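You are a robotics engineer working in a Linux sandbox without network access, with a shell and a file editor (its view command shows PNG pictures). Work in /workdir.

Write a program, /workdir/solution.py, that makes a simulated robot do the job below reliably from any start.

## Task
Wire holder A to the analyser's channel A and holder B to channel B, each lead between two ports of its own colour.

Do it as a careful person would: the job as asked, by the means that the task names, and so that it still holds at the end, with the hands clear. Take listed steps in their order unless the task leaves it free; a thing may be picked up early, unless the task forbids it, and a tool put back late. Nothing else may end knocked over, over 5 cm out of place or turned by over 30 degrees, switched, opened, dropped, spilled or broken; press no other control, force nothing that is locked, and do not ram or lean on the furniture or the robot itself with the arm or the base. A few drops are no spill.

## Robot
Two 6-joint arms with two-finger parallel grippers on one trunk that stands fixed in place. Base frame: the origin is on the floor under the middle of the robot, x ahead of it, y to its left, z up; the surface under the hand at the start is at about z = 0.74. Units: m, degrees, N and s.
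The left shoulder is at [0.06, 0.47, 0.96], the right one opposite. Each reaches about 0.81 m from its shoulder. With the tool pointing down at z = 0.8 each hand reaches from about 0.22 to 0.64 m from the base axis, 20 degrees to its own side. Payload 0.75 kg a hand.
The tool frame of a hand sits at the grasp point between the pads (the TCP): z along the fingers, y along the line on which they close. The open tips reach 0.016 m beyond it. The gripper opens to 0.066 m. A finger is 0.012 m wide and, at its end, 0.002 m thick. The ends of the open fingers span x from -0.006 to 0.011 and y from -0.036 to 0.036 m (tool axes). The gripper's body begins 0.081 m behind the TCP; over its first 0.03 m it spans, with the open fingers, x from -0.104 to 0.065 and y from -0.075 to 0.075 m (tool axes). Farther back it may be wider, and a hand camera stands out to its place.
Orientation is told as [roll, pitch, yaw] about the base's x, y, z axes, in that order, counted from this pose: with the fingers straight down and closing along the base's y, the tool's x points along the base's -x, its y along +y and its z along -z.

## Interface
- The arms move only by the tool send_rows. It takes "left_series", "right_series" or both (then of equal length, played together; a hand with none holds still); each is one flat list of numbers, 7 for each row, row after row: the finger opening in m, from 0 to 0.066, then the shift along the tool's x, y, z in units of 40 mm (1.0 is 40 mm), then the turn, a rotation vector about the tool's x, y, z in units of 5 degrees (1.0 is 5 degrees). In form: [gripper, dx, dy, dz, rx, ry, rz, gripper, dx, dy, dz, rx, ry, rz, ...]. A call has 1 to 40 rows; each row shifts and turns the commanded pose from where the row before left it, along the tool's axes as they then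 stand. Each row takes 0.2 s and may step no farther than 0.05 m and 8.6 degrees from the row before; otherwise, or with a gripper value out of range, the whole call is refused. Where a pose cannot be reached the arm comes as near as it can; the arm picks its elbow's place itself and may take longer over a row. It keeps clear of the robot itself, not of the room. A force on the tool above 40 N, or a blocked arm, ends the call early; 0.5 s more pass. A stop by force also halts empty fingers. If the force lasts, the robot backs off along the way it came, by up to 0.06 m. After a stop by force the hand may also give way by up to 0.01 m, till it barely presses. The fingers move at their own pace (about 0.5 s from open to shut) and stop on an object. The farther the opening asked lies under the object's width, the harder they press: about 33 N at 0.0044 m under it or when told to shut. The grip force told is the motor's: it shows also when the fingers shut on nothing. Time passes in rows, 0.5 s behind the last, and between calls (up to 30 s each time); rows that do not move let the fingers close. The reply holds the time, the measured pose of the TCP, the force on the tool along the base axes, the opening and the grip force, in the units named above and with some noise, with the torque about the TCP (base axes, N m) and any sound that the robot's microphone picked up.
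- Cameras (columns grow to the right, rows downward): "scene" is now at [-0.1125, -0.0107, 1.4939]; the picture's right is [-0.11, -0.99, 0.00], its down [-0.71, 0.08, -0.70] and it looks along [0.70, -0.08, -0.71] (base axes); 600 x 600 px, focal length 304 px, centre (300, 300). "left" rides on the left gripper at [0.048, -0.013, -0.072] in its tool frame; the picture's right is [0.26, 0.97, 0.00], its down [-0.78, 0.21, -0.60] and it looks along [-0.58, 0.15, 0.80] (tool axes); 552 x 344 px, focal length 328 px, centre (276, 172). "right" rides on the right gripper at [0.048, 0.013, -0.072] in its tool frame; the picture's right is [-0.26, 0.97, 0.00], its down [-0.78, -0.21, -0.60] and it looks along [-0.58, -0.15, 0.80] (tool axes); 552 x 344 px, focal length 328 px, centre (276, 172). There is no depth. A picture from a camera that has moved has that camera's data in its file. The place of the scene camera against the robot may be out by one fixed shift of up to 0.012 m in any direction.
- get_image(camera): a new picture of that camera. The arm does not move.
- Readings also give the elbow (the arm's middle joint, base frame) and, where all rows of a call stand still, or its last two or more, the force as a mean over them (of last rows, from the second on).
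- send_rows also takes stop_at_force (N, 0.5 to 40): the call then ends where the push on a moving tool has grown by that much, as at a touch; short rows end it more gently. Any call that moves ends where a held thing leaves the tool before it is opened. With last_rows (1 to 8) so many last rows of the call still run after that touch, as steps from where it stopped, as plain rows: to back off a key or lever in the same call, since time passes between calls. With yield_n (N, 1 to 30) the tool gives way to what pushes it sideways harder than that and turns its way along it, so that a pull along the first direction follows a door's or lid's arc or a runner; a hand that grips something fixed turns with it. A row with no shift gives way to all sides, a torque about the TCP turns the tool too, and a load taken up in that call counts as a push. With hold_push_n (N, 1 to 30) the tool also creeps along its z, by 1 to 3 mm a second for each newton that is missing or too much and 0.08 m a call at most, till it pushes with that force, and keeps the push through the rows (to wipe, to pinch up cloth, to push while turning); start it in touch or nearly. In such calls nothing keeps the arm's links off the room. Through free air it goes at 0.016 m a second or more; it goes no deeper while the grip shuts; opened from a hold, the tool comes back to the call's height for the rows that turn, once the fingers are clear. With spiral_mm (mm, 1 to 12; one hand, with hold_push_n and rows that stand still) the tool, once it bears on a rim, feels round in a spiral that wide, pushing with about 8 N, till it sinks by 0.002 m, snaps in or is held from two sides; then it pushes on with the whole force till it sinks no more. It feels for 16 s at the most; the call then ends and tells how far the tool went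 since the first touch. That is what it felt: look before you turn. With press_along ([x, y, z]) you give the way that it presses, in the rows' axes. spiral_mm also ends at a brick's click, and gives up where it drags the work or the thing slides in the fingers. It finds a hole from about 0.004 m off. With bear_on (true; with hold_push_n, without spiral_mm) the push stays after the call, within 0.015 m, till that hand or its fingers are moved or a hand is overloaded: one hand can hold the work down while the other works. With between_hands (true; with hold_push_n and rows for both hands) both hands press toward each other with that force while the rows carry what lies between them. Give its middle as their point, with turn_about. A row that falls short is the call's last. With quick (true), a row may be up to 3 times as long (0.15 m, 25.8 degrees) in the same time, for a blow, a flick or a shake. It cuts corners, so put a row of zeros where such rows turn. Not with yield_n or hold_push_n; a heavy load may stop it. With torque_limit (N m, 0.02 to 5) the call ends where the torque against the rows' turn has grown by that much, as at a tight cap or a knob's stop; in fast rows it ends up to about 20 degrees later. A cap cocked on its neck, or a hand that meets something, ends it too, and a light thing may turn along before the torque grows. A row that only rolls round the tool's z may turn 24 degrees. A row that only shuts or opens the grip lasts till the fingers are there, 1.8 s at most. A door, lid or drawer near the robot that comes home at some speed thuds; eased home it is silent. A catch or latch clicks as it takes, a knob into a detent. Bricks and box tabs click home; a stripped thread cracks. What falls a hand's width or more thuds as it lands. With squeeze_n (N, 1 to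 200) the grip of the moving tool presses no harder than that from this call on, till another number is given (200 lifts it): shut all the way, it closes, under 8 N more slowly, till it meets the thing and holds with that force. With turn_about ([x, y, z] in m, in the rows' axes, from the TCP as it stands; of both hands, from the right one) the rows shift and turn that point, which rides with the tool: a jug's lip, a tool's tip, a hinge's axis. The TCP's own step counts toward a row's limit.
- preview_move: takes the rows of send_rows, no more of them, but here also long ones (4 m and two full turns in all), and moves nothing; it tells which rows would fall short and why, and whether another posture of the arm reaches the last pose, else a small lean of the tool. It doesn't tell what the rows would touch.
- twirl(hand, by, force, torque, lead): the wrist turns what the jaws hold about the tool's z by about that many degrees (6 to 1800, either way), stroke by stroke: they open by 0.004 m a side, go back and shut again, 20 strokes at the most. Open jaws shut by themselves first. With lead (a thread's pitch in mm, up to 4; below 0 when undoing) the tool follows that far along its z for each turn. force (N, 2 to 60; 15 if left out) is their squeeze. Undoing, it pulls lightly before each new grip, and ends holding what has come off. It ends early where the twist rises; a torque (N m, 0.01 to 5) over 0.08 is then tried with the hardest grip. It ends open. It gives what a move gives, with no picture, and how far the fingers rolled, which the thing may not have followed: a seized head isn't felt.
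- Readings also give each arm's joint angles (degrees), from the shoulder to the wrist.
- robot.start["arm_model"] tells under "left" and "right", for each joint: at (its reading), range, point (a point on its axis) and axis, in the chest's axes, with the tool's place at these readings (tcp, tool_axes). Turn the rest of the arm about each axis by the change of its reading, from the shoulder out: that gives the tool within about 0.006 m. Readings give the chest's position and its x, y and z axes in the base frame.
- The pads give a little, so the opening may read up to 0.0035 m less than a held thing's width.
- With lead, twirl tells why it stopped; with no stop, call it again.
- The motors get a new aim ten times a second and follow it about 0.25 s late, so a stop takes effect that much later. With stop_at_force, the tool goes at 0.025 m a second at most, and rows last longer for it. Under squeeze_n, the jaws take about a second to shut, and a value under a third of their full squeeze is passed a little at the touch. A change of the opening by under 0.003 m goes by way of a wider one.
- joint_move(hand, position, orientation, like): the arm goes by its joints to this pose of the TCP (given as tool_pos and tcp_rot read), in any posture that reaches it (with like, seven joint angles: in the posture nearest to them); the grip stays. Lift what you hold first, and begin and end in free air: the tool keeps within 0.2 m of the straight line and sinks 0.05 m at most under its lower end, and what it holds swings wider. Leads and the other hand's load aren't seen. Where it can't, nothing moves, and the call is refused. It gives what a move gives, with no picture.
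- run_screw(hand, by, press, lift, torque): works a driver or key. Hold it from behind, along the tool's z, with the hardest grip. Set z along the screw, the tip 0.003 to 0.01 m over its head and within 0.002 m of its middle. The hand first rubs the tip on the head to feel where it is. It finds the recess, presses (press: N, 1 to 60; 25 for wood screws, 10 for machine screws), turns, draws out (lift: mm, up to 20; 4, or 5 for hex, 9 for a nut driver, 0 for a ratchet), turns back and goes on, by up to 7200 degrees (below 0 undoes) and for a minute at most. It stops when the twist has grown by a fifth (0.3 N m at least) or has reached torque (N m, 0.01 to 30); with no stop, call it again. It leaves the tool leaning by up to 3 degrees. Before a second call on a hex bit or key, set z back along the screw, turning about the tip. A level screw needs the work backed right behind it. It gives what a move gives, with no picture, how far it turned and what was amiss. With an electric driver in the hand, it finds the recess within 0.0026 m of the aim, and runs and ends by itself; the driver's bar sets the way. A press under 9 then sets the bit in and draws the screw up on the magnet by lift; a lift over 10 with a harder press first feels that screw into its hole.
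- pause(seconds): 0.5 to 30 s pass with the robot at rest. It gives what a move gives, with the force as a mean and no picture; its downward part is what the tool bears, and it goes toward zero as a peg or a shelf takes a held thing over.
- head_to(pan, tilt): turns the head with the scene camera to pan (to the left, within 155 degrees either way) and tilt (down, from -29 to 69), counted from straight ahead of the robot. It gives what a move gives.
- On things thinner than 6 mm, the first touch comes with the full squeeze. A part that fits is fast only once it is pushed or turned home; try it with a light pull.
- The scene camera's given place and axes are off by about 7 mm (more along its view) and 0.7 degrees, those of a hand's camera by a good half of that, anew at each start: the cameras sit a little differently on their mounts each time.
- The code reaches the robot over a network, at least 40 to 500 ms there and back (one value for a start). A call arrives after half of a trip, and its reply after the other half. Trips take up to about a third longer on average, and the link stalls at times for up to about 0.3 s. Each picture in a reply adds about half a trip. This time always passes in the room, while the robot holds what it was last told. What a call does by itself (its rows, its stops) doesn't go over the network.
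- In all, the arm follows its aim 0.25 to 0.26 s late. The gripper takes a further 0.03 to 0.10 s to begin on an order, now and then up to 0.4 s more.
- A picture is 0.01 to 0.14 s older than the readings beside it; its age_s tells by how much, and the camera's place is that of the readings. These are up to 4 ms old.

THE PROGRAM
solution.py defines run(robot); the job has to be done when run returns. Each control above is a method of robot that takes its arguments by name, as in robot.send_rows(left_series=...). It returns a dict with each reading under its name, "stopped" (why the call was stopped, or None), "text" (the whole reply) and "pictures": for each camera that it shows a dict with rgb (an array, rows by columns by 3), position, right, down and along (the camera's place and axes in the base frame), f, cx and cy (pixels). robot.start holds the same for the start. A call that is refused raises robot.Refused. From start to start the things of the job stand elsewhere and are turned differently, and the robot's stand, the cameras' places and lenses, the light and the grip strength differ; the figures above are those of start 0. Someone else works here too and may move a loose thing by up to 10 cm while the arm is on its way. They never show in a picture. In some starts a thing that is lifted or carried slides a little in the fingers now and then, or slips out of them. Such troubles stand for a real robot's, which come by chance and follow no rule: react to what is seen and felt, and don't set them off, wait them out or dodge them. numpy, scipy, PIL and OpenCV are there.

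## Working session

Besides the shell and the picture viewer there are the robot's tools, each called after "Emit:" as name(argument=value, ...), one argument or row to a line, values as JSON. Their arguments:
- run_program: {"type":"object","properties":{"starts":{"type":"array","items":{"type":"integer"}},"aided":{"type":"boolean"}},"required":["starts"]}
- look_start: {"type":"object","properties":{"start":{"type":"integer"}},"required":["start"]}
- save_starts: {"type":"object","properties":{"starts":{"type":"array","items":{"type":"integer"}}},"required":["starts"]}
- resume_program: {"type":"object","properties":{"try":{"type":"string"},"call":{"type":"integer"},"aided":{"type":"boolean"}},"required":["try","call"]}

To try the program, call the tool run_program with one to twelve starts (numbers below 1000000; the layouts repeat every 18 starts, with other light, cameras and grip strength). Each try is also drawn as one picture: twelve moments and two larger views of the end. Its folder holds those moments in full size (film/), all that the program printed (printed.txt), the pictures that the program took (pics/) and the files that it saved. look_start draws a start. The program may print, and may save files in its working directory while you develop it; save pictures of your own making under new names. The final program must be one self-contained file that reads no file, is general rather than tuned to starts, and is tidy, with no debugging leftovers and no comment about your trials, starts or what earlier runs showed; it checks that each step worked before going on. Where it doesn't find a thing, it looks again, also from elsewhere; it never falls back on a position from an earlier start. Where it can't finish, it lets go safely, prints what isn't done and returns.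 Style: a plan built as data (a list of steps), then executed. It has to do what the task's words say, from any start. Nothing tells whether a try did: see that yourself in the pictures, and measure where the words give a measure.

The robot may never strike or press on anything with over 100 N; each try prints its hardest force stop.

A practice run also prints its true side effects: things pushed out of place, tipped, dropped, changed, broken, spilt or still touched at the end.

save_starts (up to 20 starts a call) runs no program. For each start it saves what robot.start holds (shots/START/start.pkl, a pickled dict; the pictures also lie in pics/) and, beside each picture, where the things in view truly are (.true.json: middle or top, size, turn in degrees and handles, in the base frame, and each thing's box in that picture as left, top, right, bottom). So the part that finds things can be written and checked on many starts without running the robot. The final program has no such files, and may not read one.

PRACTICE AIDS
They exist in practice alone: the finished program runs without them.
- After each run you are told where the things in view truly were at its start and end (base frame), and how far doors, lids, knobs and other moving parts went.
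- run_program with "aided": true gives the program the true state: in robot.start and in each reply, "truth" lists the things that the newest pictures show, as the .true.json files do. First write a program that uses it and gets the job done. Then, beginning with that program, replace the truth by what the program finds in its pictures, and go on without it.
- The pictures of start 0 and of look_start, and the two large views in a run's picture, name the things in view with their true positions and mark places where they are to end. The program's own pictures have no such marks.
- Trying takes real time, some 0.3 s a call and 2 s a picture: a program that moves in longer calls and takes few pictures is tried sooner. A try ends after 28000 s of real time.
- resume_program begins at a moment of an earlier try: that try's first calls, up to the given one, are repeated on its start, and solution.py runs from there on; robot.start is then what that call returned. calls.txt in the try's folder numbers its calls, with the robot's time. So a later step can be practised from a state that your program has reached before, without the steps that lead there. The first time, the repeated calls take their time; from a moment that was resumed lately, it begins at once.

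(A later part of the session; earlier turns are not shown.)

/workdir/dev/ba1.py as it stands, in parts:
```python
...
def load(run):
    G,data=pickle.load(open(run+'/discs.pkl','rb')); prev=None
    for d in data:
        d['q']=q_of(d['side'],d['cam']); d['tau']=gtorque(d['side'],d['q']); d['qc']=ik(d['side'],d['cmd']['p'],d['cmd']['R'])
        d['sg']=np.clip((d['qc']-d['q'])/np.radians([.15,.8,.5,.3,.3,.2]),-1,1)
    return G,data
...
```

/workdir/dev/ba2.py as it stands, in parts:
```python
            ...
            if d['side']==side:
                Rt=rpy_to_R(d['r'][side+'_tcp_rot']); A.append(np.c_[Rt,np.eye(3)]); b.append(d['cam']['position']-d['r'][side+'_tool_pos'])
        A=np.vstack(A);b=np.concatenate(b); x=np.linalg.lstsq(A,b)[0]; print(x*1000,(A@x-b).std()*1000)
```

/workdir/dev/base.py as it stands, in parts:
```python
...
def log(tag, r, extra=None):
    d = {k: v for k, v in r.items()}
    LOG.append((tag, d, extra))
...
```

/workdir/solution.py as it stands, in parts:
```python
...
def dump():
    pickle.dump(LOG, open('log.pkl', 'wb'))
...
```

View /tmp/a.png

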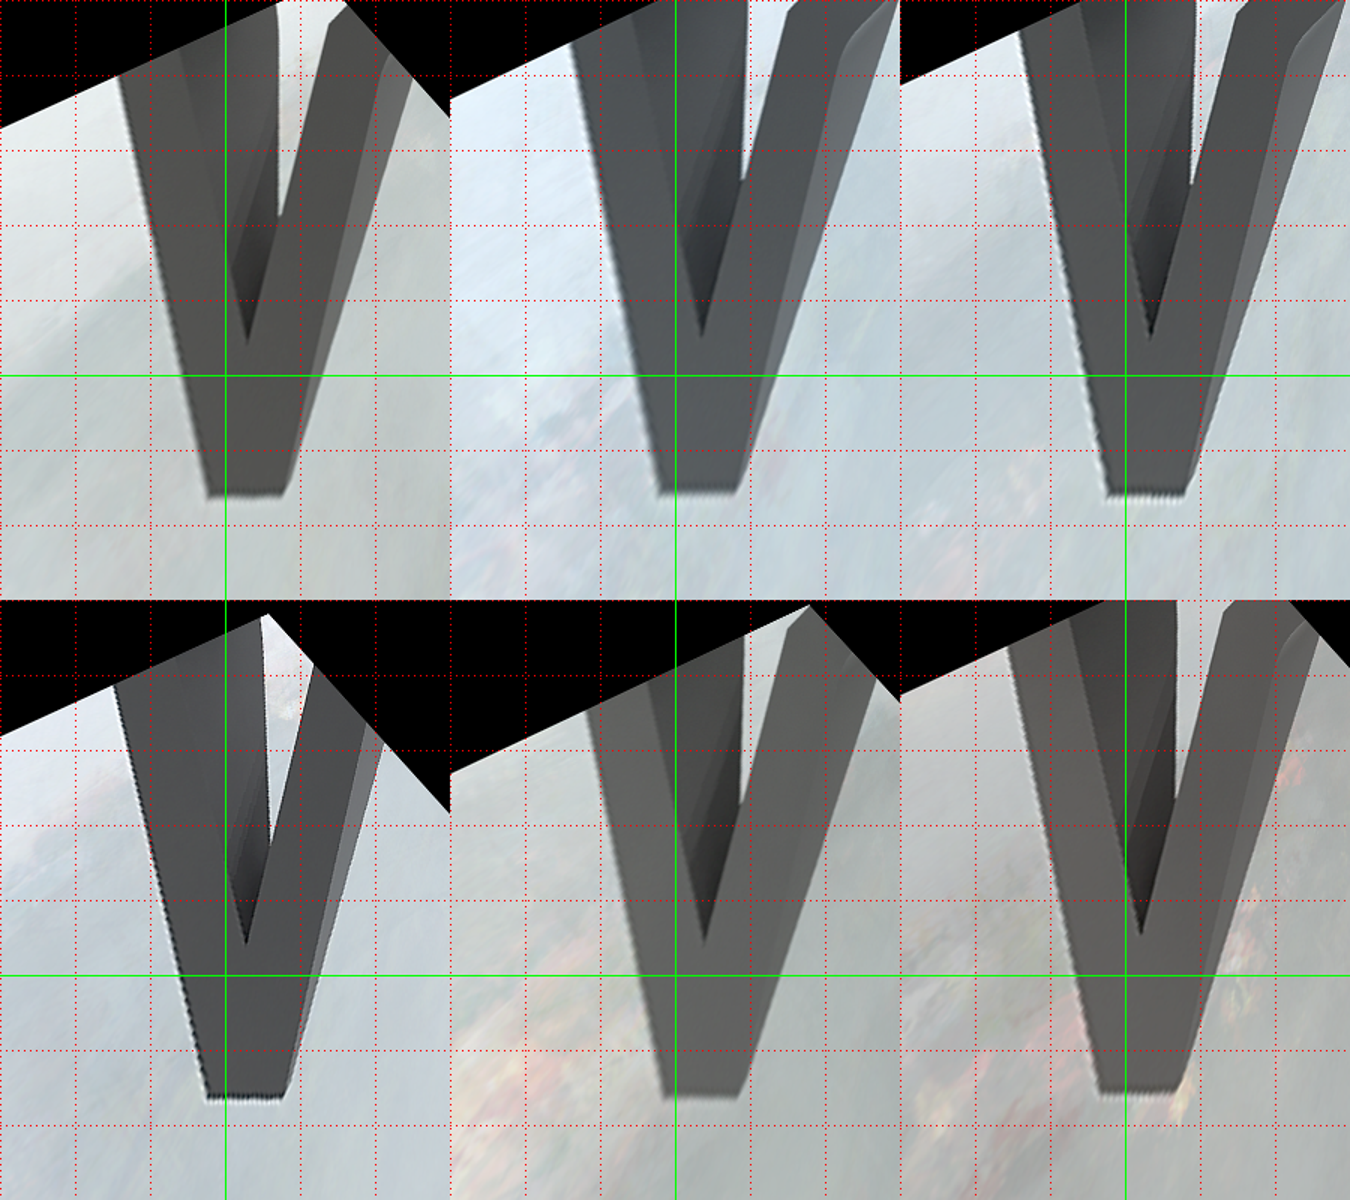

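```bash
mkdir -p /workdir/dev/p && cd /workdir && cat > dev/p/10_geom.py <<'EOF'
import itertools
from dataclasses import dataclass, field

import cv2
import numpy as np
from scipy.optimize import least_squares
from scipy.spatial.transform import Rotation

# The bench and the equipment (metres).
TABLE_Z = 0.74
PORT_Z = TABLE_Z + 0.042
PORT_PITCH = 0.04
DISC_RADIUS = 0.0124
COLOURS = ("red", "black", "yellow")
PANELS = ("holder A", "channel A", "channel B", "holder B")
PLUG_RADIUS = 0.006
HALF_BODY = 0.014
BOOT_LENGTH = 0.010
PIN_LENGTH = {"red": 0.016, "black": 0.016, "yellow": 0.014}
PLUG_Z = TABLE_Z + PLUG_RADIUS

# The robot. Joint angles are kept in radians, each counted about a +y or +z axis.
SIDES = {"left": 1.0, "right": -1.0}
ELBOW_OFFSET, UPPER_ARM, FOREARM, HAND = 0.0595, 0.3, 0.3, 0.1997
JOINT_LOW = np.radians([-150, -95, 12, -150, 14, -170])
JOINT_HIGH = np.radians([150, 67.5, 172, 150, 122, 170])
LAG_UP = np.radians([0.10, 0.45, 0.28, 0.15, 0.2, 0.12])
LAG_DOWN = np.radians([0.10, 0.85, 0.28, 0.15, 0.2, 0.12])
LAG_MOST = np.radians([0.25, 1.4, 0.7, 0.5, 0.5, 0.4])
WIDE_OPEN = 0.066
FINGER_HEEL = np.array([0.008, 0.0, 0.016])
TOOL_DOWN = np.diag([-1.0, 1.0, -1.0])
UP = np.array([0.0, 0.0, 1.0])


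# ---------------------------------------------------------------- geometry

def rot_x(a):
    c, s = np.cos(a), np.sin(a)
    return np.array([[1.0, 0, 0], [0, c, -s], [0, s, c]])


def rot_y(a):
    c, s = np.cos(a), np.sin(a)
    return np.array([[c, 0, s], [0, 1.0, 0], [-s, 0, c]])


def rot_z(a):
    c, s = np.cos(a), np.sin(a)
    return np.array([[c, -s, 0], [s, c, 0], [0, 0, 1.0]])


def turn_by(vector):
    return cv2.Rodrigues(np.asarray(vector, float))[0]


def turn_between(a, b):
    """The rotation vector, in the axes of a, that turns a into b."""
    return Rotation.from_matrix(a.T @ b).as_rotvec()


def heading(yaw):
    return np.array([np.cos(yaw), np.sin(yaw), 0.0])


def wrap(angle):
    return (angle + np.pi) % (2 * np.pi) - np.pi


def unit(v):
    return v / np.linalg.norm(v, axis=-1, keepdims=True)


def distance(a, b):
    return float(np.linalg.norm(np.asarray(a) - b))


def tool_axes(yaw, tilt, roll=0.0):
    """Fingers tilted forward from straight down, rolled about the heading, then turned to it."""
    return rot_z(yaw) @ rot_x(roll) @ rot_y(-tilt) @ TOOL_DOWN


def tool_angles(axes):
    """The yaw, tilt and roll that tool_axes takes."""
    yaw, roll, pitch = Rotation.from_matrix(axes @ TOOL_DOWN).as_euler("ZXY")
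    return np.array([yaw, -pitch, roll])


def forward(shoulder, q):
    upper = rot_z(q[0]) @ rot_y(q[1])
    fore = upper @ rot_y(q[2])
    axes = fore @ rot_z(q[3]) @ rot_y(q[4]) @ rot_z(q[5])
    return shoulder + upper @ [ELBOW_OFFSET, 0, UPPER_ARM] + FOREARM * fore[:, 2] + HAND * axes[:, 2], axes


def inverse(shoulder, point, axes):
    """Joint angles (elbow up) for a tool pose, or None beyond the arm's length."""
    wrist = point - HAND * axes[:, 2] - shoulder
    link, bend = np.hypot(ELBOW_OFFSET, UPPER_ARM), np.arctan2(ELBOW_OFFSET, UPPER_ARM)
    cosine = (wrist @ wrist - link ** 2 - FOREARM ** 2) / (2 * link * FOREARM)
    if abs(cosine) > 1:
        return None
    elbow = np.arccos(cosine)
    waist = np.arctan2(wrist[1], wrist[0])
    lift = np.arctan2(np.hypot(*wrist[:2]), wrist[2]) - bend
    lift -= np.arctan2(FOREARM * np.sin(elbow), link + FOREARM * cosine)
    m = (rot_z(waist) @ rot_y(lift + elbow + bend)).T @ axes
    return np.array([waist, lift, elbow + bend, np.arctan2(m[1, 2], m[0, 2]),
                     np.arccos(np.clip(m[2, 2], -1, 1)), np.arctan2(m[2, 1], -m[2, 0])])


@dataclass
class View:
    """A picture with its camera's place; the columns of axes are right, down and along."""
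    rgb: np.ndarray
    place: np.ndarray
    axes: np.ndarray
    focal: float
    centre: np.ndarray

    def local(self, points):
        return (np.asarray(points) - self.place) @ self.axes

    def pixel(self, points):
        p = self.local(points)
        return p[..., :2] / np.maximum(p[..., 2:], 1e-3) * self.focal + self.centre

    def ray(self, pixels):
        p = (np.asarray(pixels, float) - self.centre) / self.focal
        return p @ self.axes[:, :2].T + self.axes[:, 2]

    def at_height(self, pixels, z):
        ray = self.ray(pixels)
        return self.place + ray * ((z - self.place[2]) / ray[..., 2:])

    def shows(self, points, margin=0):
        p = self.pixel(points)
        return np.all((p >= margin) & (p <= np.array(self.rgb.shape[1::-1]) - 1 - margin), axis=-1)


def view_of(picture):
    axes = np.stack([picture["right"], picture["down"], picture["along"]], axis=1)
    return View(picture["rgb"], np.array(picture["position"], float), axes, picture["f"],
                np.array([picture["cx"], picture["cy"]]) - 0.5)


@dataclass
class Panel:
    """A row of three ports: red, black, yellow from left to right. Plugs go in along yaw."""
    name: str
    middle: np.ndarray
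    yaw: float

    def port(self, colour):
        return self.middle + (COLOURS.index(colour) - 1) * PORT_PITCH * heading(self.yaw - np.pi / 2)


EOF
cat > dev/p/20_arm.py <<'EOF'
# ---------------------------------------------------------------- the arms

class Setback(Exception):
    """A step did not work; the plan is made anew from what is seen."""


class Arm:
    """One arm, moved in the bench's frame through a calibrated model of its joints."""

    def __init__(self, robot, side):
        self.robot, self.side, self.sign = robot, side, SIDES[side]
        self.shoulder = np.array([0.06, 0.47 * self.sign, 0.96])
        self.errors = np.zeros(15)  # joint offsets, camera shift, camera turn, shoulder shift
        along = unit(np.array([-0.5767, 0.1528 * self.sign, 0.8025]))
        right = unit(np.array([0.1528 * self.sign, 0.5767, 0.0]))
        self.mount = np.stack([right, np.cross(along, right), along], axis=1)
        self.mount_place = np.array([0.0483, -0.0129 * self.sign, -0.0725])
        self.grip = WIDE_OPEN
        self.lag = np.zeros(6)  # how far the command is ahead of each joint
        self.read(robot.start)

    def read(self, reply):
        self.reply = reply
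        axes = Rotation.from_euler("xyz", reply[self.side + "_tcp_rot"], degrees=True).as_matrix() @ TOOL_DOWN
        self.q = inverse(self.shoulder, np.array(reply[self.side + "_tool_pos"]), axes)
        if self.q is None:
            mirror = [-self.sign, 1, 1, -self.sign, 1, -self.sign]
            self.q = np.radians(np.delete(reply[self.side + "_joint angles"], 2)) * mirror
        self.width = reply[self.side + "_gripper_width"]
        self.force = np.array(reply[self.side + "_ft_force"])

    def pose(self, q=None, errors=None):
        e = self.errors if errors is None else errors
        return forward(self.shoulder + e[12:], (self.q if q is None else q) + e[:6])

    def camera_in_hand(self, errors=None):
        e = self.errors if errors is None else errors
        return self.mount_place + e[6:9], turn_by(e[9:12]) @ self.mount

    def camera(self, q=None, errors=None):
        point, axes = self.pose(q, errors)
        place, turn = self.camera_in_hand(errors)
        return point + axes @ place, axes @ turn

    def solve(self, point, axes):
        """The joint readings for a true pose, or None where it is out of reach."""
        q = inverse(self.shoulder + self.errors[12:], np.asarray(point), axes)
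        if q is None:
            return None
        q = q - self.errors[:6]
        return q if np.all((q > JOINT_LOW) & (q < JOINT_HIGH)) else None

    def picture(self):
        view = view_of(self.robot.get_image(camera=self.side)["pictures"][self.side])
        view.place, view.axes = self.camera()
        return view

    def send(self, commands, grips, touching=False, **options):
        """Play commanded joint angles as rows, and note how far each joint stays behind."""
        point, axes = forward(self.shoulder, self.q + self.lag)
        rows = []
        for command, grip in zip(commands, grips):
            goal, goal_axes = forward(self.shoulder, command)
            turn = turn_between(axes, goal_axes)
            parts = int(max(distance(goal, point) / 0.048, np.degrees(np.linalg.norm(turn)) / 8.3)) + 1
            for _ in range(parts):
                rows.append([grip, *(axes.T @ (goal - point) / parts / 0.04), *(np.degrees(turn) / parts / 5)])
                axes = axes @ turn_by(turn / parts)
            point = goal
        self.grip = grips[-1]
        for first in range(0, len(rows), 40):
            series = [float(v) for row in rows[first:first + 40] for v in row]
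            self.read(self.robot.send_rows(**{self.side + "_series": series}, **options))
            if self.reply["stopped"] or "out of reach" in self.reply["text"]:
                self.lag = np.zeros(6)
                return False
        self.lag = wrap(commands[-1] - self.q)
        if not touching:
            self.lag = np.clip(self.lag, -LAG_MOST, LAG_MOST)
        return True

    def follow(self, targets, grip=None, rest=0, touching=False, **options):
        """Pass through joint readings, leading each joint by what its friction takes away."""
        q, lag, commands = self.q, self.lag, []
        for target in targets:
            step = target - q
            moving = np.abs(step) > np.radians(0.03)
            lead = np.where(step > 0, np.maximum(lag, LAG_UP), np.minimum(lag, -LAG_DOWN))
            q, lag = np.where(moving, target, q), np.where(moving, lead, lag)
            commands.append(q + lag)
        commands += commands[-1:] * rest
        return self.send(commands, [self.grip if grip is None else grip] * len(commands), touching, **options)

    def line(self, point, axes, start=None, step=0.03):
        """Joint readings along a straight way to a pose, or None if it leaves the arm's reach."""
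        start = self.q if start is None else start
        goal = self.solve(point, axes)
        if goal is None:
            return None
        origin, origin_axes = self.pose(start)
        before = tool_angles(origin_axes)
        change = wrap(tool_angles(axes) - before)
        by_joints = (goal[0] - goal[5]) - (start[0] - start[5])
        change[0] += 2 * np.pi * np.round((by_joints - change[0]) / (2 * np.pi))
        count = int(max(distance(point, origin) / step, np.linalg.norm(change) / (step * 4))) + 1
        way = []
        for t in np.arange(1, count + 1) / count:
            q = self.solve(origin + t * (point - origin), tool_axes(*(before + t * change)))
            way.append(start + t * (goal - start) if q is None else q)
        return way

    def move(self, *poses, step=0.03, grip=None, rest=0, **options):
        """Go through poses in free air."""
        way = [self.q]
        for point, axes in poses:
            part = self.line(point, axes, way[-1], step)
            if part is None:
                raise Setback(f"the {self.side} arm cannot reach its goal")
            way += part
        if not self.follow(way[1:], grip, rest, **options):
            raise Setback(f"the {self.side} arm was stopped on its way")

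    def settle(self, point, axes, tolerance=0.0006, tries=5):
        """Correct the rest of the way to a pose that is nearly reached."""
        for _ in range(tries):
            if distance(self.pose()[0], point) < tolerance:
                return
            self.move((point, axes))

    def set_grip(self, opening, rest=3, **options):
        self.send([self.q + self.lag] * rest, [opening] * rest, touching=True, **options)


EOF
cat > dev/p/30_ports.py <<'EOF'
# ---------------------------------------------------------------- seeing the ports

def sample(image, pixels):
    """Bilinear samples of an image at an array of pixel positions."""
    pixels = np.asarray(pixels, np.float32)
    grid = pixels if pixels.ndim == 3 else pixels.reshape(1, -1, 2)
    values = cv2.remap(image, grid[..., 0], grid[..., 1], cv2.INTER_LINEAR, borderMode=cv2.BORDER_REPLICATE)
    return values.reshape(pixels.shape[:-1] + image.shape[2:])


def bright_colour_masks(image):
    r, g, b = image.transpose(2, 0, 1)
    return {"red": (r > 1.5 * g) & (r > 1.5 * b) & (r > 40),
            "yellow": (g > 1.4 * b) & (r > 1.4 * b) & (r < 1.5 * g) & (r > 50)}


def find_panels(view):
    """The rows of three ports in the scene picture, from left to right."""
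    image = view.rgb.astype(np.float32)
    grey = image.mean(axis=2)
    spots = {}
    for colour, mask in bright_colour_masks(image).items():
        _, _, stats, middles = cv2.connectedComponentsWithStats(mask.astype(np.uint8))
        spots[colour] = [m for m, s in zip(middles[1:], stats[1:]) if 3 <= s[4] <= 80 and s[2] < 13]
    rows = []
    for red, yellow in itertools.product(spots["red"], spots["yellow"]):
        left, right = view.at_height([red, yellow], PORT_Z)
        span = right - left
        gap, black, other_gap = sample(grey, red + np.outer([0.25, 0.5, 0.75], yellow - red))
        if (abs(np.linalg.norm(span) - 2 * PORT_PITCH) < 0.01 and span[1] < -0.06 and left[0] < 0.75
                and black < 0.65 * min(gap, other_gap)):
            rows.append((left + right) / 2)
    if len(rows) != len(PANELS):
        return None
    rows.sort(key=lambda middle: -middle[1])
    span = rows[-1] - rows[0]
    return [Panel(name, middle, np.arctan2(span[0], -span[1])) for name, middle in zip(PANELS, rows)]


def refine_disc(image, contour):
    """The middle of a whole, dark-on-light elliptic disc to a fraction of a pixel, else None."""
    middle, size, angle = cv2.fitEllipse(contour)
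    if min(size) < 6 or max(size) > 130 or abs(cv2.contourArea(contour) / (np.pi * np.prod(size) / 4) - 1) > 0.05:
        return None
    turn = rot_z(np.radians(angle))[:2, :2]
    round_it = np.linspace(0, 2 * np.pi, 32, endpoint=False)
    circle = np.stack([np.cos(round_it), np.sin(round_it)], axis=1)
    rim, outward = (circle * size / 2) @ turn.T + middle, unit((circle / size) @ turn.T)
    if rim.min() < 4 or np.any(rim.max(axis=0) > np.array(image.shape[1::-1]) - 5):
        return None
    across = np.linspace(-3, 3.5, 27)
    profiles = sample(image, rim[:, None] + outward[:, None] * across[:, None])
    inside, outside = np.median(profiles[:, 0], axis=0), np.median(profiles[:, -1], axis=0)
    if outside.mean() < 1.15 * inside.mean() or outside.min() < 0.65 * outside.max():
        return None
    share = (profiles - inside) @ (outside - inside) / np.sum((outside - inside) ** 2)
    clean = (np.abs(share[:, 0]) < 0.25) & (np.abs(share[:, -1] - 1) < 0.25)
    if clean.mean() < 0.85:
        return None
    share = share[clean]
    share = (share - share[:, :1]) / (share[:, -1:] - share[:, :1])
    depth = across[-1] - (share[:, 1:] + share[:, :-1]).sum(axis=1) / 2 * (across[1] - across[0])
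    edge = rim[clean] + outward[clean] * depth[:, None]
    middle, size, angle = cv2.fitEllipse(edge.astype(np.float32))
    radii = np.linalg.norm((edge - middle) @ rot_z(np.radians(angle))[:2, :2] / size, axis=1)
    return np.array(middle) if radii.std() * min(size) < 0.3 else None


def find_discs(view):
    """The colour and pixel of every port that a hand picture shows whole."""
    image = view.rgb.astype(np.float32)
    smooth = cv2.GaussianBlur(image, (0, 0), 0.7)
    grey = smooth.mean(axis=2)
    masks = bright_colour_masks(smooth)
    masks["black"] = ((grey < 0.5 * cv2.dilate(grey, np.ones((25, 25))))
                      & (smooth[..., :2].max(axis=2) < 1.4 * smooth[..., 2] + 6))
    discs = []
    for colour, mask in masks.items():
        for contour in cv2.findContours(mask.astype(np.uint8), cv2.RETR_EXTERNAL, cv2.CHAIN_APPROX_NONE)[0]:
            middle = refine_disc(image, contour) if 25 < len(contour) < 450 else None
            if middle is not None:
                discs.append((colour, middle))
    return discs


def disc_pixel(place, axes, focal, centre, panel, colour):
    """Where the middle of a port's ellipse lies in a picture."""
    middle = (panel.port(colour) - place) @ axes
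    side, up = heading(panel.yaw + np.pi / 2) @ axes, axes[2]
    pole = middle * middle[2] - DISC_RADIUS ** 2 * (side * side[2] + up * up[2])
    return pole[:2] / max(pole[2], 1e-6) * focal + centre


def match_discs(view, panels, slack):
    """Tell which port each disc is, allowing for one common shift of up to slack pixels."""
    discs = find_discs(view)
    expected = {c: np.array([disc_pixel(view.place, view.axes, view.focal, view.centre, p, c) for p in panels])
                for c in COLOURS}
    best, least = [], (0, 0.0)
    for colour, pixel in discs:
        for shift in pixel - expected[colour]:
            if np.linalg.norm(shift) > slack:
                continue
            gaps = [np.linalg.norm(expected[c] + shift - p, axis=1) for c, p in discs]
            pairs = [(int(g.argmin()), c, p) for g, (c, p) in zip(gaps, discs) if g.min() < min(12, slack)]
            if (-len(pairs), np.linalg.norm(shift)) < least:
                best, least = pairs, (-len(pairs), np.linalg.norm(shift))
    return best


class Calibration:
    """Fits both arms' joint and camera errors, and the panels' places, to all ports seen so far."""

    ARM_SPREAD = np.r_[np.radians([1, 0.4, 0.4, 3, 3, 3]), [0.005] * 3, np.radians([0.35] * 3), [0.005] * 3]

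    def __init__(self, arms, panels):
        self.arms, self.panels = arms, panels
        self.rough = np.array([[*p.middle[:2], p.yaw] for p in panels])
        self.sightings = []
        self.misfit = np.inf

    def add(self, arm, view, slack):
        pairs = match_discs(view, self.panels, slack)
        if len(pairs) >= (2 if slack > 12 else 1):
            self.sightings.append((arm, arm.q.copy(), view.focal, view.centre, pairs))
        return pairs

    def unpack(self, values):
        places = self.rough + values[30:].reshape(-1, 3)
        panels = [Panel(name, np.array([x, y, PORT_Z]), yaw) for name, (x, y, yaw) in zip(PANELS, places)]
        return {arm: values[15 * i:15 * i + 15] for i, arm in enumerate(self.arms)}, panels

    def residuals(self, values):
        errors, panels = self.unpack(values)
        parts = [errors[arm] / self.ARM_SPREAD for arm in self.arms]
        parts.append((values[30:].reshape(-1, 3) / [0.015, 0.015, 0.05]).ravel())
        analyser = heading(panels[1].yaw) @ (panels[2].middle - panels[1].middle)
        parts.append([analyser / 0.0003, (panels[1].yaw - panels[2].yaw) / 0.001])
        for arm, q, focal, centre, pairs in self.sightings:
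            place, axes = arm.camera(q, errors[arm])
            parts += [(disc_pixel(place, axes, focal, centre, panels[i], c) - p) / 0.3 for i, c, p in pairs]
        return np.concatenate(parts)

    def fit(self):
        places = np.array([[*p.middle[:2], p.yaw] for p in self.panels]) - self.rough
        values = np.concatenate([arm.errors for arm in self.arms] + [places.ravel()])
        for scale in ((30.0, 3.0) if self.misfit > 1 else (3.0,)):
            result = least_squares(self.residuals, values, loss="cauchy", f_scale=scale, x_scale=0.01,
                                   max_nfev=15, ftol=1e-4)
            values = result.x
        errors, panels = self.unpack(values)
        for arm in self.arms:
            arm.errors = errors[arm].copy()
        self.panels[:] = panels
        self.misfit = 0.3 * np.median(np.abs(result.fun[44:]))


EOF
cat > dev/t_cal.py <<'EOF'
import sys,pickle,glob,time
for f in sorted(glob.glob('dev/p/[123]*.py')): exec(open(f).read())
np.set_printoptions(precision=2,suppress=True,linewidth=200)
class Rb: pass
for st in [0,1,2,5]:
  L=pickle.load(open(f'runs/004_start{st}/log.pkl','rb')); rb=Rb(); rb.start=L[0][1]
  ref=None
  for sub in [(1,0),(4,0),(4,1),(4,2)]:
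    arms={s:Arm(rb,s) for s in SIDES}; k=0
    for t,r,e in L:
        if e: arms[e['side']].read(r)
        if t=='pic':
            nm=list(r['pictures'])[0]; v=view_of(r['pictures'][nm])
            if nm=='scene': panels=find_panels(v); C=Calibration(list(arms.values()),panels); continue
            k+=1
            if k%sub[0]!=sub[1]: continue
            v.place,v.axes=arms[nm].camera(); C.add(arms[nm],v,60)
    t0=time.time(); C.fit()
    print(st,len(C.sightings),'%.3f %.1fs'%(C.misfit,time.time()-t0),*[np.r_[np.degrees(a.errors[:6]),a.errors[6:9]*1e3,a.errors[12:]*1e3] for a in arms.values()], (panels[0].middle-panels[3].middle)[:2]*1e3)
EOF
OMP_NUM_THREADS=1 python3 dev/t_cal.py
```

```text
0 85 0.135 5.4s [-0.92 -0.03  0.22  1.45 -2.1  -4.05 -1.66  0.36 -0.24 -1.38 -0.24 -2.66] [-0.22 -0.05  0.16 -0.56  1.45 -2.58  0.65 -3.3   2.88  3.33  1.67 -3.07] [  4.34 579.74]
0 22 0.112 2.0s [-0.97 -0.1   0.27  1.43 -2.13 -4.1  -1.7   0.34  0.01 -1.34 -0.19 -2.7 ] [-0.18  0.06  0.23 -0.57  1.39 -2.51  0.93 -3.63  3.84  3.47  1.76 -0.66] [  3.99 579.84]
0 22 0.094 1.3s [-0.77  0.01  0.24  1.46 -2.07 -3.99 -2.24  1.23 -1.34 -0.88  0.46 -2.98] [-0.2  -0.03  0.16 -0.52  1.49 -2.59  0.24 -2.84  2.28  2.95  0.42 -3.52] [  6.06 583.19]
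0 21 0.089 1.5s [-0.92 -0.09  0.12  1.47 -1.99 -4.02 -1.32  0.54  0.02 -1.5  -0.56 -3.7 ] [-0.25 -0.04  0.16 -0.6   1.5  -2.63  0.64 -3.41  2.04  3.36  2.18 -3.66] [  3.42 580.47]
1 88 0.194 6.9s [ 1.79  0.05  0.25 -4.3  -0.22  3.16 -7.27 -1.08  3.58  0.29  2.03 -0.08] [ 0.06 -0.22  0.36  1.38 -4.7   2.14 -4.39 -1.77  4.11 -7.83 -2.42 -3.85] [ -4.65 580.39]
1 22 0.111 1.3s [ 1.93  0.22  0.11 -4.26 -0.16  3.23 -7.21 -2.    3.92  0.02  1.25  1.24] [-0.02 -0.25  0.3   1.39 -4.61  2.07 -4.35 -1.8   3.78 -7.7  -1.5  -4.45] [ -3.6 581.2]
1 23 0.133 1.9s [ 1.09  0.21  0.24 -4.34 -0.24  3.17 -7.42 -0.14  2.87  1.22  1.37  1.11] [ 0.7   0.37  0.12  1.36 -4.71  2.34 -5.54 -3.11  3.49 -7.75 -1.57 -0.91] [ -7.17 569.37]
1 22 0.145 2.2s [ 1.76  0.43  0.09 -4.3  -0.35  3.14 -7.4  -1.82  4.6   0.02  2.28  3.56] [ 0.05  0.02  0.27  1.4  -4.61  2.19 -3.7  -1.88  3.26 -7.35 -2.29 -2.75] [ -3.71 581.71]
2 81 0.125 6.0s [-0.88  0.1  -0.21  1.65 -1.98 -1.44  5.1   1.24 -8.54  2.31 -3.35 -4.08] [-0.34 -0.    0.12  0.2  -0.99 -1.43  1.31 -0.37 -0.06  2.54 -2.97 -2.91] [  2.56 579.82]
2 18 0.103 1.5s [-0.96  0.13 -0.09  1.66 -1.98 -1.62  5.9   1.06 -8.32  2.05 -1.61 -2.35] [-0.11  0.18  0.04  0.24 -0.99 -1.28  0.88 -0.31 -0.47  1.72 -3.1  -2.32] [-13.45 603.83]
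2 23 0.063 1.6s [-0.84  0.04 -0.23  1.65 -1.94 -1.42  5.04  1.64 -8.52  2.23 -3.68 -4.79] [-0.39 -0.09  0.15  0.21 -1.02 -1.41  1.55 -0.17 -0.24  2.49 -2.66 -3.65] [  2.74 579.86]
2 20 0.095 1.6s [-0.67  0.05 -0.08  1.54 -1.95 -1.38  5.74  1.42 -8.44  1.69 -3.81 -2.83] [-0.38  0.08 -0.09  0.27 -0.94 -1.52  0.95  0.32  0.23  2.05 -1.81 -3.04] [ 10.56 568.34]
5 83 0.134 4.8s [ 0.4   0.04  0.14 -2.51 -0.31 -2.26  3.96  0.75 -9.47  0.94  0.94 -0.81] [ 0.28  0.39  0.38 -1.85  0.39 -0.23  0.24 -0.34 -5.36 -0.4  -0.6   1.26] [  4.43 580.34]
5 22 0.102 1.5s [ 0.43  0.19  0.11 -2.53 -0.3  -2.3   4.51  0.92 -9.06  1.06  0.28  1.47] [ 0.31  0.21  0.46 -1.88  0.37 -0.19  0.66 -0.35 -4.89 -0.47 -0.08  0.65] [  5.15 581.59]
5 21 0.098 1.6s [ 0.43 -0.08  0.26 -2.48 -0.3  -2.37  4.03  1.54 -9.47  1.    0.29 -1.52] [ 0.25  0.43  0.31 -1.82  0.37 -0.19 -0.05 -0.53 -5.42 -0.72 -0.28  1.39] [  3.68 581.21]
5 21 0.081 1.4s [ 0.42  0.12  0.02 -2.51 -0.25 -2.24  4.21  0.84 -9.34  0.83  0.59 -0.24] [ 0.23  0.22  0.47 -1.84  0.41 -0.21  0.11  0.16 -5.39 -0.28 -0.17  0.59] [  5.15 580.16]
```

```bash
cd /workdir && cat > dev/p/40_plugs.py <<'EOF'
# ---------------------------------------------------------------- seeing the plugs

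def finger_outline(arm, side, opening):
    """Corners, in the tool frame, of a hull around one finger."""
    stations = [(0.016, -0.0022, 0.008, 0.002), (-0.02, -0.010, 0.0165, 0.02), (-0.055, -0.018, 0.0245, 0.04)]
    return np.array([[x, side * (opening / 2 + y), z] for z, back, front, thick in stations
                     for x in (back, front) for y in (0.0, thick * (x == back) + 0.75 * thick * (x == front))])


def hand_view(arm, view):
    """The same picture with its camera placed in the tool frame."""
    return View(view.rgb, *arm.camera_in_hand(), view.focal, view.centre)


def finger_mask(arm, view, margin=4):
    mask = np.zeros(view.rgb.shape[:2], np.uint8)
    for side in (-1, 1):
        corners = hand_view(arm, view).pixel(finger_outline(arm, side, arm.width))
        cv2.fillConvexPoly(mask, cv2.convexHull(np.round(corners).astype(np.int32)), 1)
    return cv2.dilate(mask, np.ones((2 * margin + 1,) * 2)) > 0


def colour_scores(image, bench):
    """Per pixel, from 0 to 1, how much it looks like each lead; bench is the bare bench's colour."""
    r, g, b = np.moveaxis((image + 4) / (bench + 4), -1, 0)
    redness, yellowness = (r - g) / (r + g), (g - b) / (g + b)
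    red = np.clip((redness - np.maximum(yellowness, 0) - 0.1) / 0.25, 0, 1)
    yellow = np.clip((yellowness - 0.1) / 0.25, 0, 1) * (redness > -0.05)
    black = np.clip((0.68 - np.maximum(r, g)) / 0.2, 0, 1) * (1 - np.maximum(red, yellow))
    return np.stack([red, black, yellow], axis=-1).astype(np.float32)


@dataclass
class Plug:
    """A plug lying on the bench: the middle of its body and the way its pin points."""
    colour: str
    middle: np.ndarray
    yaw: float
    score: float = 0.0

    def at(self, along, across=0.0):
        along, across = np.broadcast_arrays(along, across)
        return (self.middle + np.multiply.outer(along, heading(self.yaw))
                + np.multiply.outer(across, heading(self.yaw + np.pi / 2)))


class TopView:
    """A picture redrawn as a map of the bench at plug height, with scores for the three colours."""

    CELL = 0.001

    def __init__(self, view, hidden, low, high):
        self.view, self.low = view, np.array(low[:2], float)
        x, y = np.meshgrid(*(np.arange(a, b, self.CELL) for a, b in zip(low[:2], high[:2])), indexing="ij")
        points = np.stack([x, y, np.full_like(x, PLUG_Z)], axis=-1)
        pixels = view.pixel(points)
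        self.image = sample(view.rgb.astype(np.float32), pixels)
        self.known = view.shows(points, 1) & (sample(hidden.astype(np.float32), pixels) < 0.1)
        self.scores = colour_scores(self.image, self.bare_bench()) * self.known[..., None]

    def bare_bench(self):
        """The bench's colour under each cell, with leads and their shadows taken out."""
        if not self.known.any():
            return np.full(3, 100.0)
        colour = np.median(self.image[self.known], axis=0)
        light = np.where(self.known, (self.image / colour).min(axis=2), 1.0).astype(np.float32)
        coarse = np.clip(light[::3, ::3] * 128, 0, 255).astype(np.uint8)
        coarse = cv2.morphologyEx(cv2.medianBlur(coarse, 3), cv2.MORPH_CLOSE, np.ones((7, 7)))
        smooth = cv2.GaussianBlur(np.minimum(coarse / 128.0, 1.5), (0, 0), 1.5)
        return colour * cv2.resize(smooth, light.shape[::-1])[..., None]

    def cell(self, points):
        return ((np.asarray(points)[..., :2] - self.low) / self.CELL)[..., ::-1]

    def score(self, colour, points):
        return sample(np.ascontiguousarray(self.scores[..., COLOURS.index(colour)]), self.cell(points))

    def seen(self, points):
        padded = np.pad(self.known.astype(np.float32), 1)
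        return sample(padded, self.cell(points) + 1) > 0.9

    def plugs(self):
        found = []
        core = cv2.getStructuringElement(cv2.MORPH_ELLIPSE, (9, 9)).astype(np.float32)
        for index, colour in enumerate(COLOURS):
            solid = cv2.filter2D(self.scores[..., index], -1, core / core.sum()) > 0.72
            count, labels = cv2.connectedComponents(solid.astype(np.uint8))
            for label in range(1, count):
                cells = np.argwhere(labels == label)
                if 25 < len(cells) < 900:
                    plug = self.match(colour, cells * self.CELL + self.low)
                    if plug.score > 0.6:
                        found.append(plug)
        return found

    def match(self, colour, spots):
        """The best fit of a plug's outline near a thick patch of its colour."""
        def patch(alongs, acrosses):
            return np.array(list(itertools.product(alongs, acrosses))) / 1000

        parts = [(1.0, patch(range(-12, 13, 3), (-4, 0, 4))), (-0.5, patch(range(-12, 13, 3), (-8.5, 8.5))),
                 (0.3, patch((-17, -20, -23, -26), (0,))), (-0.3, patch((17.5, 20), (-4.5, 4.5))),
                 (-0.2, patch((-20, -23), (-6.5, 6.5))), (-0.15, patch((20, 24, 34, 37), (0,)))]
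        shape = np.vstack([points for _, points in parts])
        weights = np.concatenate([np.full(len(points), w / len(points)) for w, points in parts])
        middles = spots[np.linspace(0, len(spots) - 1, 40).astype(int)]
        yaws = np.radians(np.arange(0, 360, 10))
        for _ in range(2):
            turned = np.stack([shape @ rot_z(yaw)[:2, :2].T for yaw in yaws])
            points = (middles[:, None, None] + turned).reshape(-1, len(shape), 2)
            fits = (self.score(colour, points) @ weights).reshape(len(middles), len(yaws))
            i, j = np.unravel_index(fits.argmax(), fits.shape)
            plug = Plug(colour, np.r_[middles[i], PLUG_Z], wrap(yaws[j]), fits[i, j] / 1.3)
            middles = middles[i] + patch(np.arange(-3, 4), np.arange(-3, 4))
            yaws = yaws[j] + np.radians(np.arange(-10, 11, 2.5))
        return plug


EOF
cat > dev/p/50_room.py <<'EOF'
# ---------------------------------------------------------------- keeping clear

def hand_points(opening):
    """Points, in the tool frame, on the outside of the fingers, the gripper's body and the wrist."""
    half = opening / 2
    blocks = [((-0.002, 0.008), (-half - 0.002, half + 0.002), (0.016,)),
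              ((-0.010, 0.016), (-half - 0.016, half + 0.016), (-0.02,)),
              ((-0.018, 0.025), (-half - 0.032, half + 0.032), (-0.055,)),
              ((-0.03, 0.035), (-0.075, -0.04, 0.0, 0.04, 0.075), (-0.081, -0.125)),
              ((-0.104, -0.065), (-0.03, 0.03), (-0.081, -0.13)),
              ((0.065,), (-0.03, 0.03), (-0.062, -0.11)),
              ((-0.04, 0.04), (-0.04, 0.04), (-0.17, -0.23))]
    return np.array([point for block in blocks for point in itertools.product(*block)])


def box_distance(points, low, high):
    outside = np.maximum(np.array(low) - points, points - high)
    return np.linalg.norm(np.maximum(outside, 0), axis=-1) + np.minimum(outside.max(axis=-1), 0)


class Room:
    """The fixed things that a hand has to keep clear of."""

    DECK = ((-1.0, -0.6, 0.0), (0.175, 0.6, 0.84))

    def __init__(self, panels):
        self.panels = panels

    def boxes(self):
        """Holders and analyser as (origin, axes, low corner, high corner)."""
        holder_a, channel_a, channel_b, holder_b = self.panels
        width = distance(channel_a.middle, channel_b.middle) / 2 + 0.064
        shapes = [(holder_a.middle, holder_a.yaw, 0.066, 0.1, 0.048),
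                  ((channel_a.middle + channel_b.middle) / 2, channel_a.yaw, width, 0.16, 0.076),
                  (holder_b.middle, holder_b.yaw, 0.066, 0.1, 0.048)]
        return [(origin, rot_z(yaw), (0.0, -half, -0.042), (depth, half, top))
                for origin, yaw, half, depth, top in shapes]

    def distance(self, points):
        """How far points are from the equipment and from the robot's deck."""
        gaps = [box_distance((points - origin) @ axes, low, high) for origin, axes, low, high in self.boxes()]
        return np.min(gaps + [box_distance(points, *self.DECK)], axis=0)

    def clearance(self, point, axes, opening):
        points = point + hand_points(opening) @ axes.T
        return min(self.distance(points).min(), points[8:, 2].min() - TABLE_Z)

    def mask(self, view):
        """The pixels in which the equipment or the deck hides the bench."""
        mask = np.zeros(view.rgb.shape[:2], np.uint8)
        for origin, axes, low, high in self.boxes() + [(np.zeros(3), np.eye(3), *self.DECK)]:
            edges = np.array(list(itertools.product(*(np.linspace(a, b, 9) for a, b in zip(low, high)))))
            points = origin + edges @ axes.T
            points = points[view.local(points)[:, 2] > 0.02]
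            if len(points):
                cv2.fillConvexPoly(mask, cv2.convexHull(np.round(view.pixel(points)).astype(np.int32)), 1)
        return mask > 0


EOF
cat > dev/devlog.py <<'EOF'


import pickle as _pickle, traceback as _tb, builtins as _b
NOTES = []
class _Proxy:
    def __init__(s, robot):
        s._r = robot; s.start = robot.start; s.Refused = robot.Refused; s.n = 0; s.t = 0
        s.log = [('start', None, {k: v for k, v in robot.start.items() if k != 'pictures'})]
    def __getattr__(s, name):
        f = getattr(s._r, name)
        def call(**kw):
            r = f(**kw); s.n += 1; s.t = r.get('time', s.t)
            d = {k: v for k, v in r.items() if k != 'pictures'}
            d['pictures'] = {c: {k: v for k, v in p.items() if k != 'rgb'} for c, p in r.get('pictures', {}).items()}
            s.log.append((name, kw, d))
            return r
        return call
_P = None; _OUT = []
def note(tag, **kw):
    NOTES.append((_P.n, tag, kw))
def print(*a, **k):
    _OUT.append('[%d %.0fs] ' % (_P.n, _P.t) + ' '.join(str(x) for x in a))
_picture = Arm.picture
def _pic(self):
    v = _picture(self)
    note('pic', side=self.side, q=self.q.copy(), errors=self.errors.copy(), width=self.width, place=v.place, axes=v.axes, rgb=cv2.imencode('.png', v.rgb[..., ::-1])[1] if SAVE_RGB else None)
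    return v
Arm.picture = _pic
SAVE_RGB = True
_run = run
def run(robot):
    global _P
    np.set_printoptions(precision=4, suppress=True, linewidth=200)
    _P = _Proxy(robot)
    try:
        _run(_P)
    except Exception:
        _OUT.append(_tb.format_exc()); _b.print(_tb.format_exc()[-600:])
    finally:
        _pickle.dump((_P.log, NOTES), open('log.pkl', 'wb')); open('out.txt', 'w').write('\n'.join(_OUT) + '\n')
        _b.print(_OUT[-1][-200:] if _OUT else '')
EOF
cat > dev/exp_common.py <<'EOF'
rad = np.radians
def aim(arm, target, axes, reach, pixel=(276, 190)):
    place, turn = arm.camera_in_hand()
    ray = unit(turn @ [(pixel[0] - 276) / 328, (pixel[1] - 172) / 328, 1.0])
    return target - axes @ (place + ray * reach), axes
def park(arm):
    p, R = arm.pose()
    arm.move((np.r_[p[:2], max(p[2], 0.9)], R), (np.array([0.26, 0.5 * arm.sign, 1.06]), tool_axes(0, 0)))
def calibrate(robot, sides=('left', 'right')):
    arms = [Arm(robot, s) for s in SIDES]
    for a in arms: park(a)
    panels = find_panels(view_of(robot.get_image(camera='scene')['pictures']['scene']))
    cal = Calibration(arms, panels); room = Room(panels)
    for a in arms:
        if a.side not in sides: continue
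        order = [0, 1, 2] if a.sign > 0 else [3, 2, 1]
        for i, yaw, tilt, roll in [(0, 0, 10, 0), (0, 45, 5, 0), (0, 35, 35, 0), (0, 0, 40, 0), (0, -10, 20, 25), (0, -40, 35, 0), (0, -60, 5, 0), (1, -25, 10, 0), (1, -35, 40, 0), (1, 10, 30, -25), (2, -45, 35, 0)]:
            for reach in np.arange(0.16, 0.42, 0.02):
                p, R = aim(a, panels[order[i]].middle, tool_axes(rad(yaw) * a.sign, rad(tilt), rad(roll) * a.sign), reach)
                if a.solve(p, R) is not None and room.clearance(p, R, 0.066) > 0.045 and p[2] > 0.81:
                    a.move((p, R), rest=2); v = a.picture(); print(a.side, i, yaw, tilt, round(reach, 2), len(cal.add(a, v, 60))); break
        park(a)
    cal.fit()
    print(cal.misfit, [a.errors for a in arms], panels)
    note('cal', errors=[a.errors for a in arms], panels=[(p.middle, p.yaw) for p in panels])
    return arms, panels, room, cal
def look_plugs(arm, room, around):
    v = arm.picture()
    top = TopView(v, finger_mask(arm, v) | room.mask(v), around - 0.12, around + 0.12)
    return top.plugs()
def grasp_pose(plug, tilt, ahead=0.0, gap=0.0005):
    R = tool_axes(plug.yaw, tilt)
    return np.r_[plug.at(ahead)[:2], TABLE_Z + gap] - R @ FINGER_HEEL, R
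def pick(arm, room, colour, guess, yaw, tilt, ahead=0.0):
    plug = Plug(colour, np.array(guess), yaw)
    for h in (0.09, 0.035):
        p, R = grasp_pose(plug, tilt, ahead)
        arm.move((p + UP * h - heading(plug.yaw) * h * 0.7, R), rest=2, grip=0.066)
        plug = min([x for x in look_plugs(arm, room, plug.middle) if x.colour == colour], key=lambda x: distance(x.middle, plug.middle)); print(plug)
    p, R = grasp_pose(plug, tilt, ahead)
    arm.move((p + UP * 0.018, R), grip=0.026); arm.settle(p + UP * 0.018, R, 0.001)
    arm.move((p + UP * 0.004, R), step=0.005); print('down', (arm.pose()[0] - p) * 1000)
    for k in range(3):
        arm.move((p, R), step=0.003); print('down', (arm.pose()[0] - p) * 1000, arm.force)
        if abs(arm.pose()[0][2] - p[2]) < 0.0005: break
    arm.picture()
    arm.set_grip(0.0, 5); p1, R1 = arm.pose(); print('shut', arm.width, arm.reply[arm.side + '_gripper_force'], (p1 - p) * 1000, np.degrees(turn_between(R, R1)))
    arm.picture()
    b, u = R1.T @ (plug.middle - p1), R1.T @ heading(plug.yaw); print('hold', b, u)
    b[1] = 0; u[1] = 0; u = unit(u); note('hold', b=b, u=u)
    arm.move((p + UP * 0.045, R), step=0.012, rest=2); print('lifted', arm.width); arm.picture()
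    return b, u
def port_pose(panel, colour, b, u, gap, roll=0.0):
    R = tool_axes(panel.yaw, np.arctan2(u[2], -u[0]), roll)
    return panel.port(colour) - heading(panel.yaw) * (HALF_BODY + gap) - R @ b, R
def tip_err(arm, panel, colour, b, u):
    p, R = arm.pose(); return rot_z(panel.yaw).T @ (p + R @ (b + u * (HALF_BODY + PIN_LENGTH[colour])) - panel.port(colour)) * 1000
EOF
cat > dev/exp.py <<'EOF'
def run(robot):
    (L, R), panels, room, cal = calibrate(robot)
    for colour, guess, yaw, tilt in [('yellow', [0.403, 0.328, 0.746], 95, 35), ('black', [0.354, 0.226, 0.746], 90, 20), ('red', [0.364, 0.393, 0.746], 80, 48)]:
        b, u = pick(L, room, colour, guess, rad(yaw), rad(tilt))
        pin = PIN_LENGTH[colour]
        p, A = port_pose(panels[0], colour, b, u, pin + 0.03)
        L.move((p, A), step=0.02, rest=2); L.picture()
        if colour == 'yellow':
            R.move(aim(R, p, tool_axes(rad(75), rad(40)), 0.42, (276, 150)), rest=2)
        for gap in (0.012, 0.004):
            p, A = port_pose(panels[0], colour, b, u, pin + gap)
            L.move((p, A), step=0.006); print('tip', tip_err(L, panels[0], colour, b, u))
            for k in range(3):
                L.move((p, A)); print('  tip', tip_err(L, panels[0], colour, b, u), np.degrees(L.lag))
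        L.picture(); R.picture()
        for gap in np.arange(pin, -0.013, -0.003):
            p, A = port_pose(panels[0], colour, b, u, gap)
            L.follow([L.solve(p, A)], touching=True) if gap > 0 else L.send([L.solve(p, A) + lag], [0.0], touching=True)
            if gap > 0: lag = L.lag.copy()
            print('push', round(gap * 1000), tip_err(L, panels[0], colour, b, u), L.force, L.width, [l for l in L.reply['text'].split('\n') if 'sound' in l or 'click' in l])
        L.picture(); R.picture()
        L.follow([L.q + 1e-9]); L.send([L.q], [0.0]); L.set_grip(0.024); L.picture()
        p, A = L.pose(); L.move((p - A[:, 2] * 0.04, A), step=0.01, rest=2); L.set_grip(0.066); L.picture(); R.picture()
        L.move((p + UP * 0.08 - heading(0) * 0.06, A))
    park(L); park(R)
EOF
cat > dev/build.sh <<'EOF'
#!/bin/bash
cd /workdir
case $1 in
 exp) cat dev/p/[1-5]*.py dev/exp_common.py dev/exp.py dev/devlog.py > solution.py;;
 dev) cat dev/p/*.py dev/devlog.py > solution.py;;
 final) cat dev/p/*.py > solution.py;;
esac
python3 -m py_compile solution.py
EOF
chmod +x dev/build.sh; dev/build.sh exp
```

```text
(no output)
```

Emit:
run_program(
  starts=[0],
  aided=true,
)

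```text
start 0: the program ran to its end; ended at 84 s after 44 calls; force stops 0; side effects: none; picture: runs/005_start0/film.png
truly, at the start (base frame, m): red lead middle [0.338, 0.228, 0.743]; red plug middle [0.364, 0.393, 0.746], turned 29.0 degrees; red plug middle [0.323, 0.061, 0.746], turned 166.0 degrees; black lead middle [0.331, 0.06, 0.743]; black plug middle [0.354, 0.226, 0.746], turned 154.0 degrees; black plug middle [0.297, -0.103, 0.746], turned 166.0 degrees; yellow lead middle [0.416, 0.162, 0.743]; yellow plug middle [0.403, 0.328, 0.746], turned 169.0 degrees; yellow plug middle [0.43, -0.003, 0.746], turned 146.0 degrees; red lead middle [0.44, -0.247, 0.743]; red plug middle [0.414, -0.082, 0.746], turned 131.0 degrees; red plug middle [0.467, -0.412, 0.746], turned 32.0 degrees; black lead middle [0.468, -0.38, 0.743]; black plug middle [0.437, -0.213, 0.746], turned 21.0 degrees; black plug middle [0.536, -0.532, 0.746], turned -166.0 degrees; yellow lead middle [0.328, -0.339, 0.743]
truly, at the end (base frame, m): red lead middle [0.338, 0.228, 0.743]; red plug middle [0.364, 0.393, 0.746], turned 29.0 degrees; red plug middle [0.323, 0.061, 0.746], turned 166.0 degrees; black lead middle [0.331, 0.06, 0.743]; black plug middle [0.354, 0.226, 0.746], turned 154.0 degrees; black plug middle [0.297, -0.103, 0.746], turned 166.0 degrees; yellow lead middle [0.416, 0.162, 0.743]; yellow plug middle [0.403, 0.328, 0.746], turned 169.0 degrees; yellow plug middle [0.43, -0.003, 0.746], turned 146.0 degrees; red lead middle [0.44, -0.247, 0.743]; red plug middle [0.414, -0.082, 0.746], turned 131.0 degrees; red plug middle [0.467, -0.412, 0.746], turned 32.0 degrees; black lead middle [0.468, -0.38, 0.743]; black plug middle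 [0.437, -0.213, 0.746], turned 21.0 degrees; black plug middle [0.536, -0.532, 0.746], turned -166.0 degrees; yellow lead middle [0.328, -0.339, 0.743]
Traceback (most recent call last):
  File "solution.py", line 742, in run
    _run(_P)
    ~~~~^^^^
  File "solution.py", line 685, in run
    b, u = pick(L, room, colour, guess, rad(yaw), rad(tilt))
           ~~~~^^^^^^^^^^^^^^^^^^^^^^^^^^^^^^^^^^^^^^^^^^^^^
  File "solution.py", line 665, in pick
    arm.move((p + UP * 0.018, R), grip=0.026); arm.settle(p + UP * 0.018, R, 0.001)
    ~~~~~~~~^^^^^^^^^^^^^^^^^^^^^^^^^^^^^^^^^
  File "solution.py", line 278, in move
    raise Setback(f"the {self.side} arm was stopped on its way")
<run_path>.Setback: the left arm was stopped on its way

~~~~~^^^^^^^^^^^^^^^^^^^^^^^^^^^^^^^^^
  File "solution.py", line 278, in move
    raise Setback(f"the {self.side} arm was stopped on its way")
<run_path>.Setback: the left arm was stopped on its way
```

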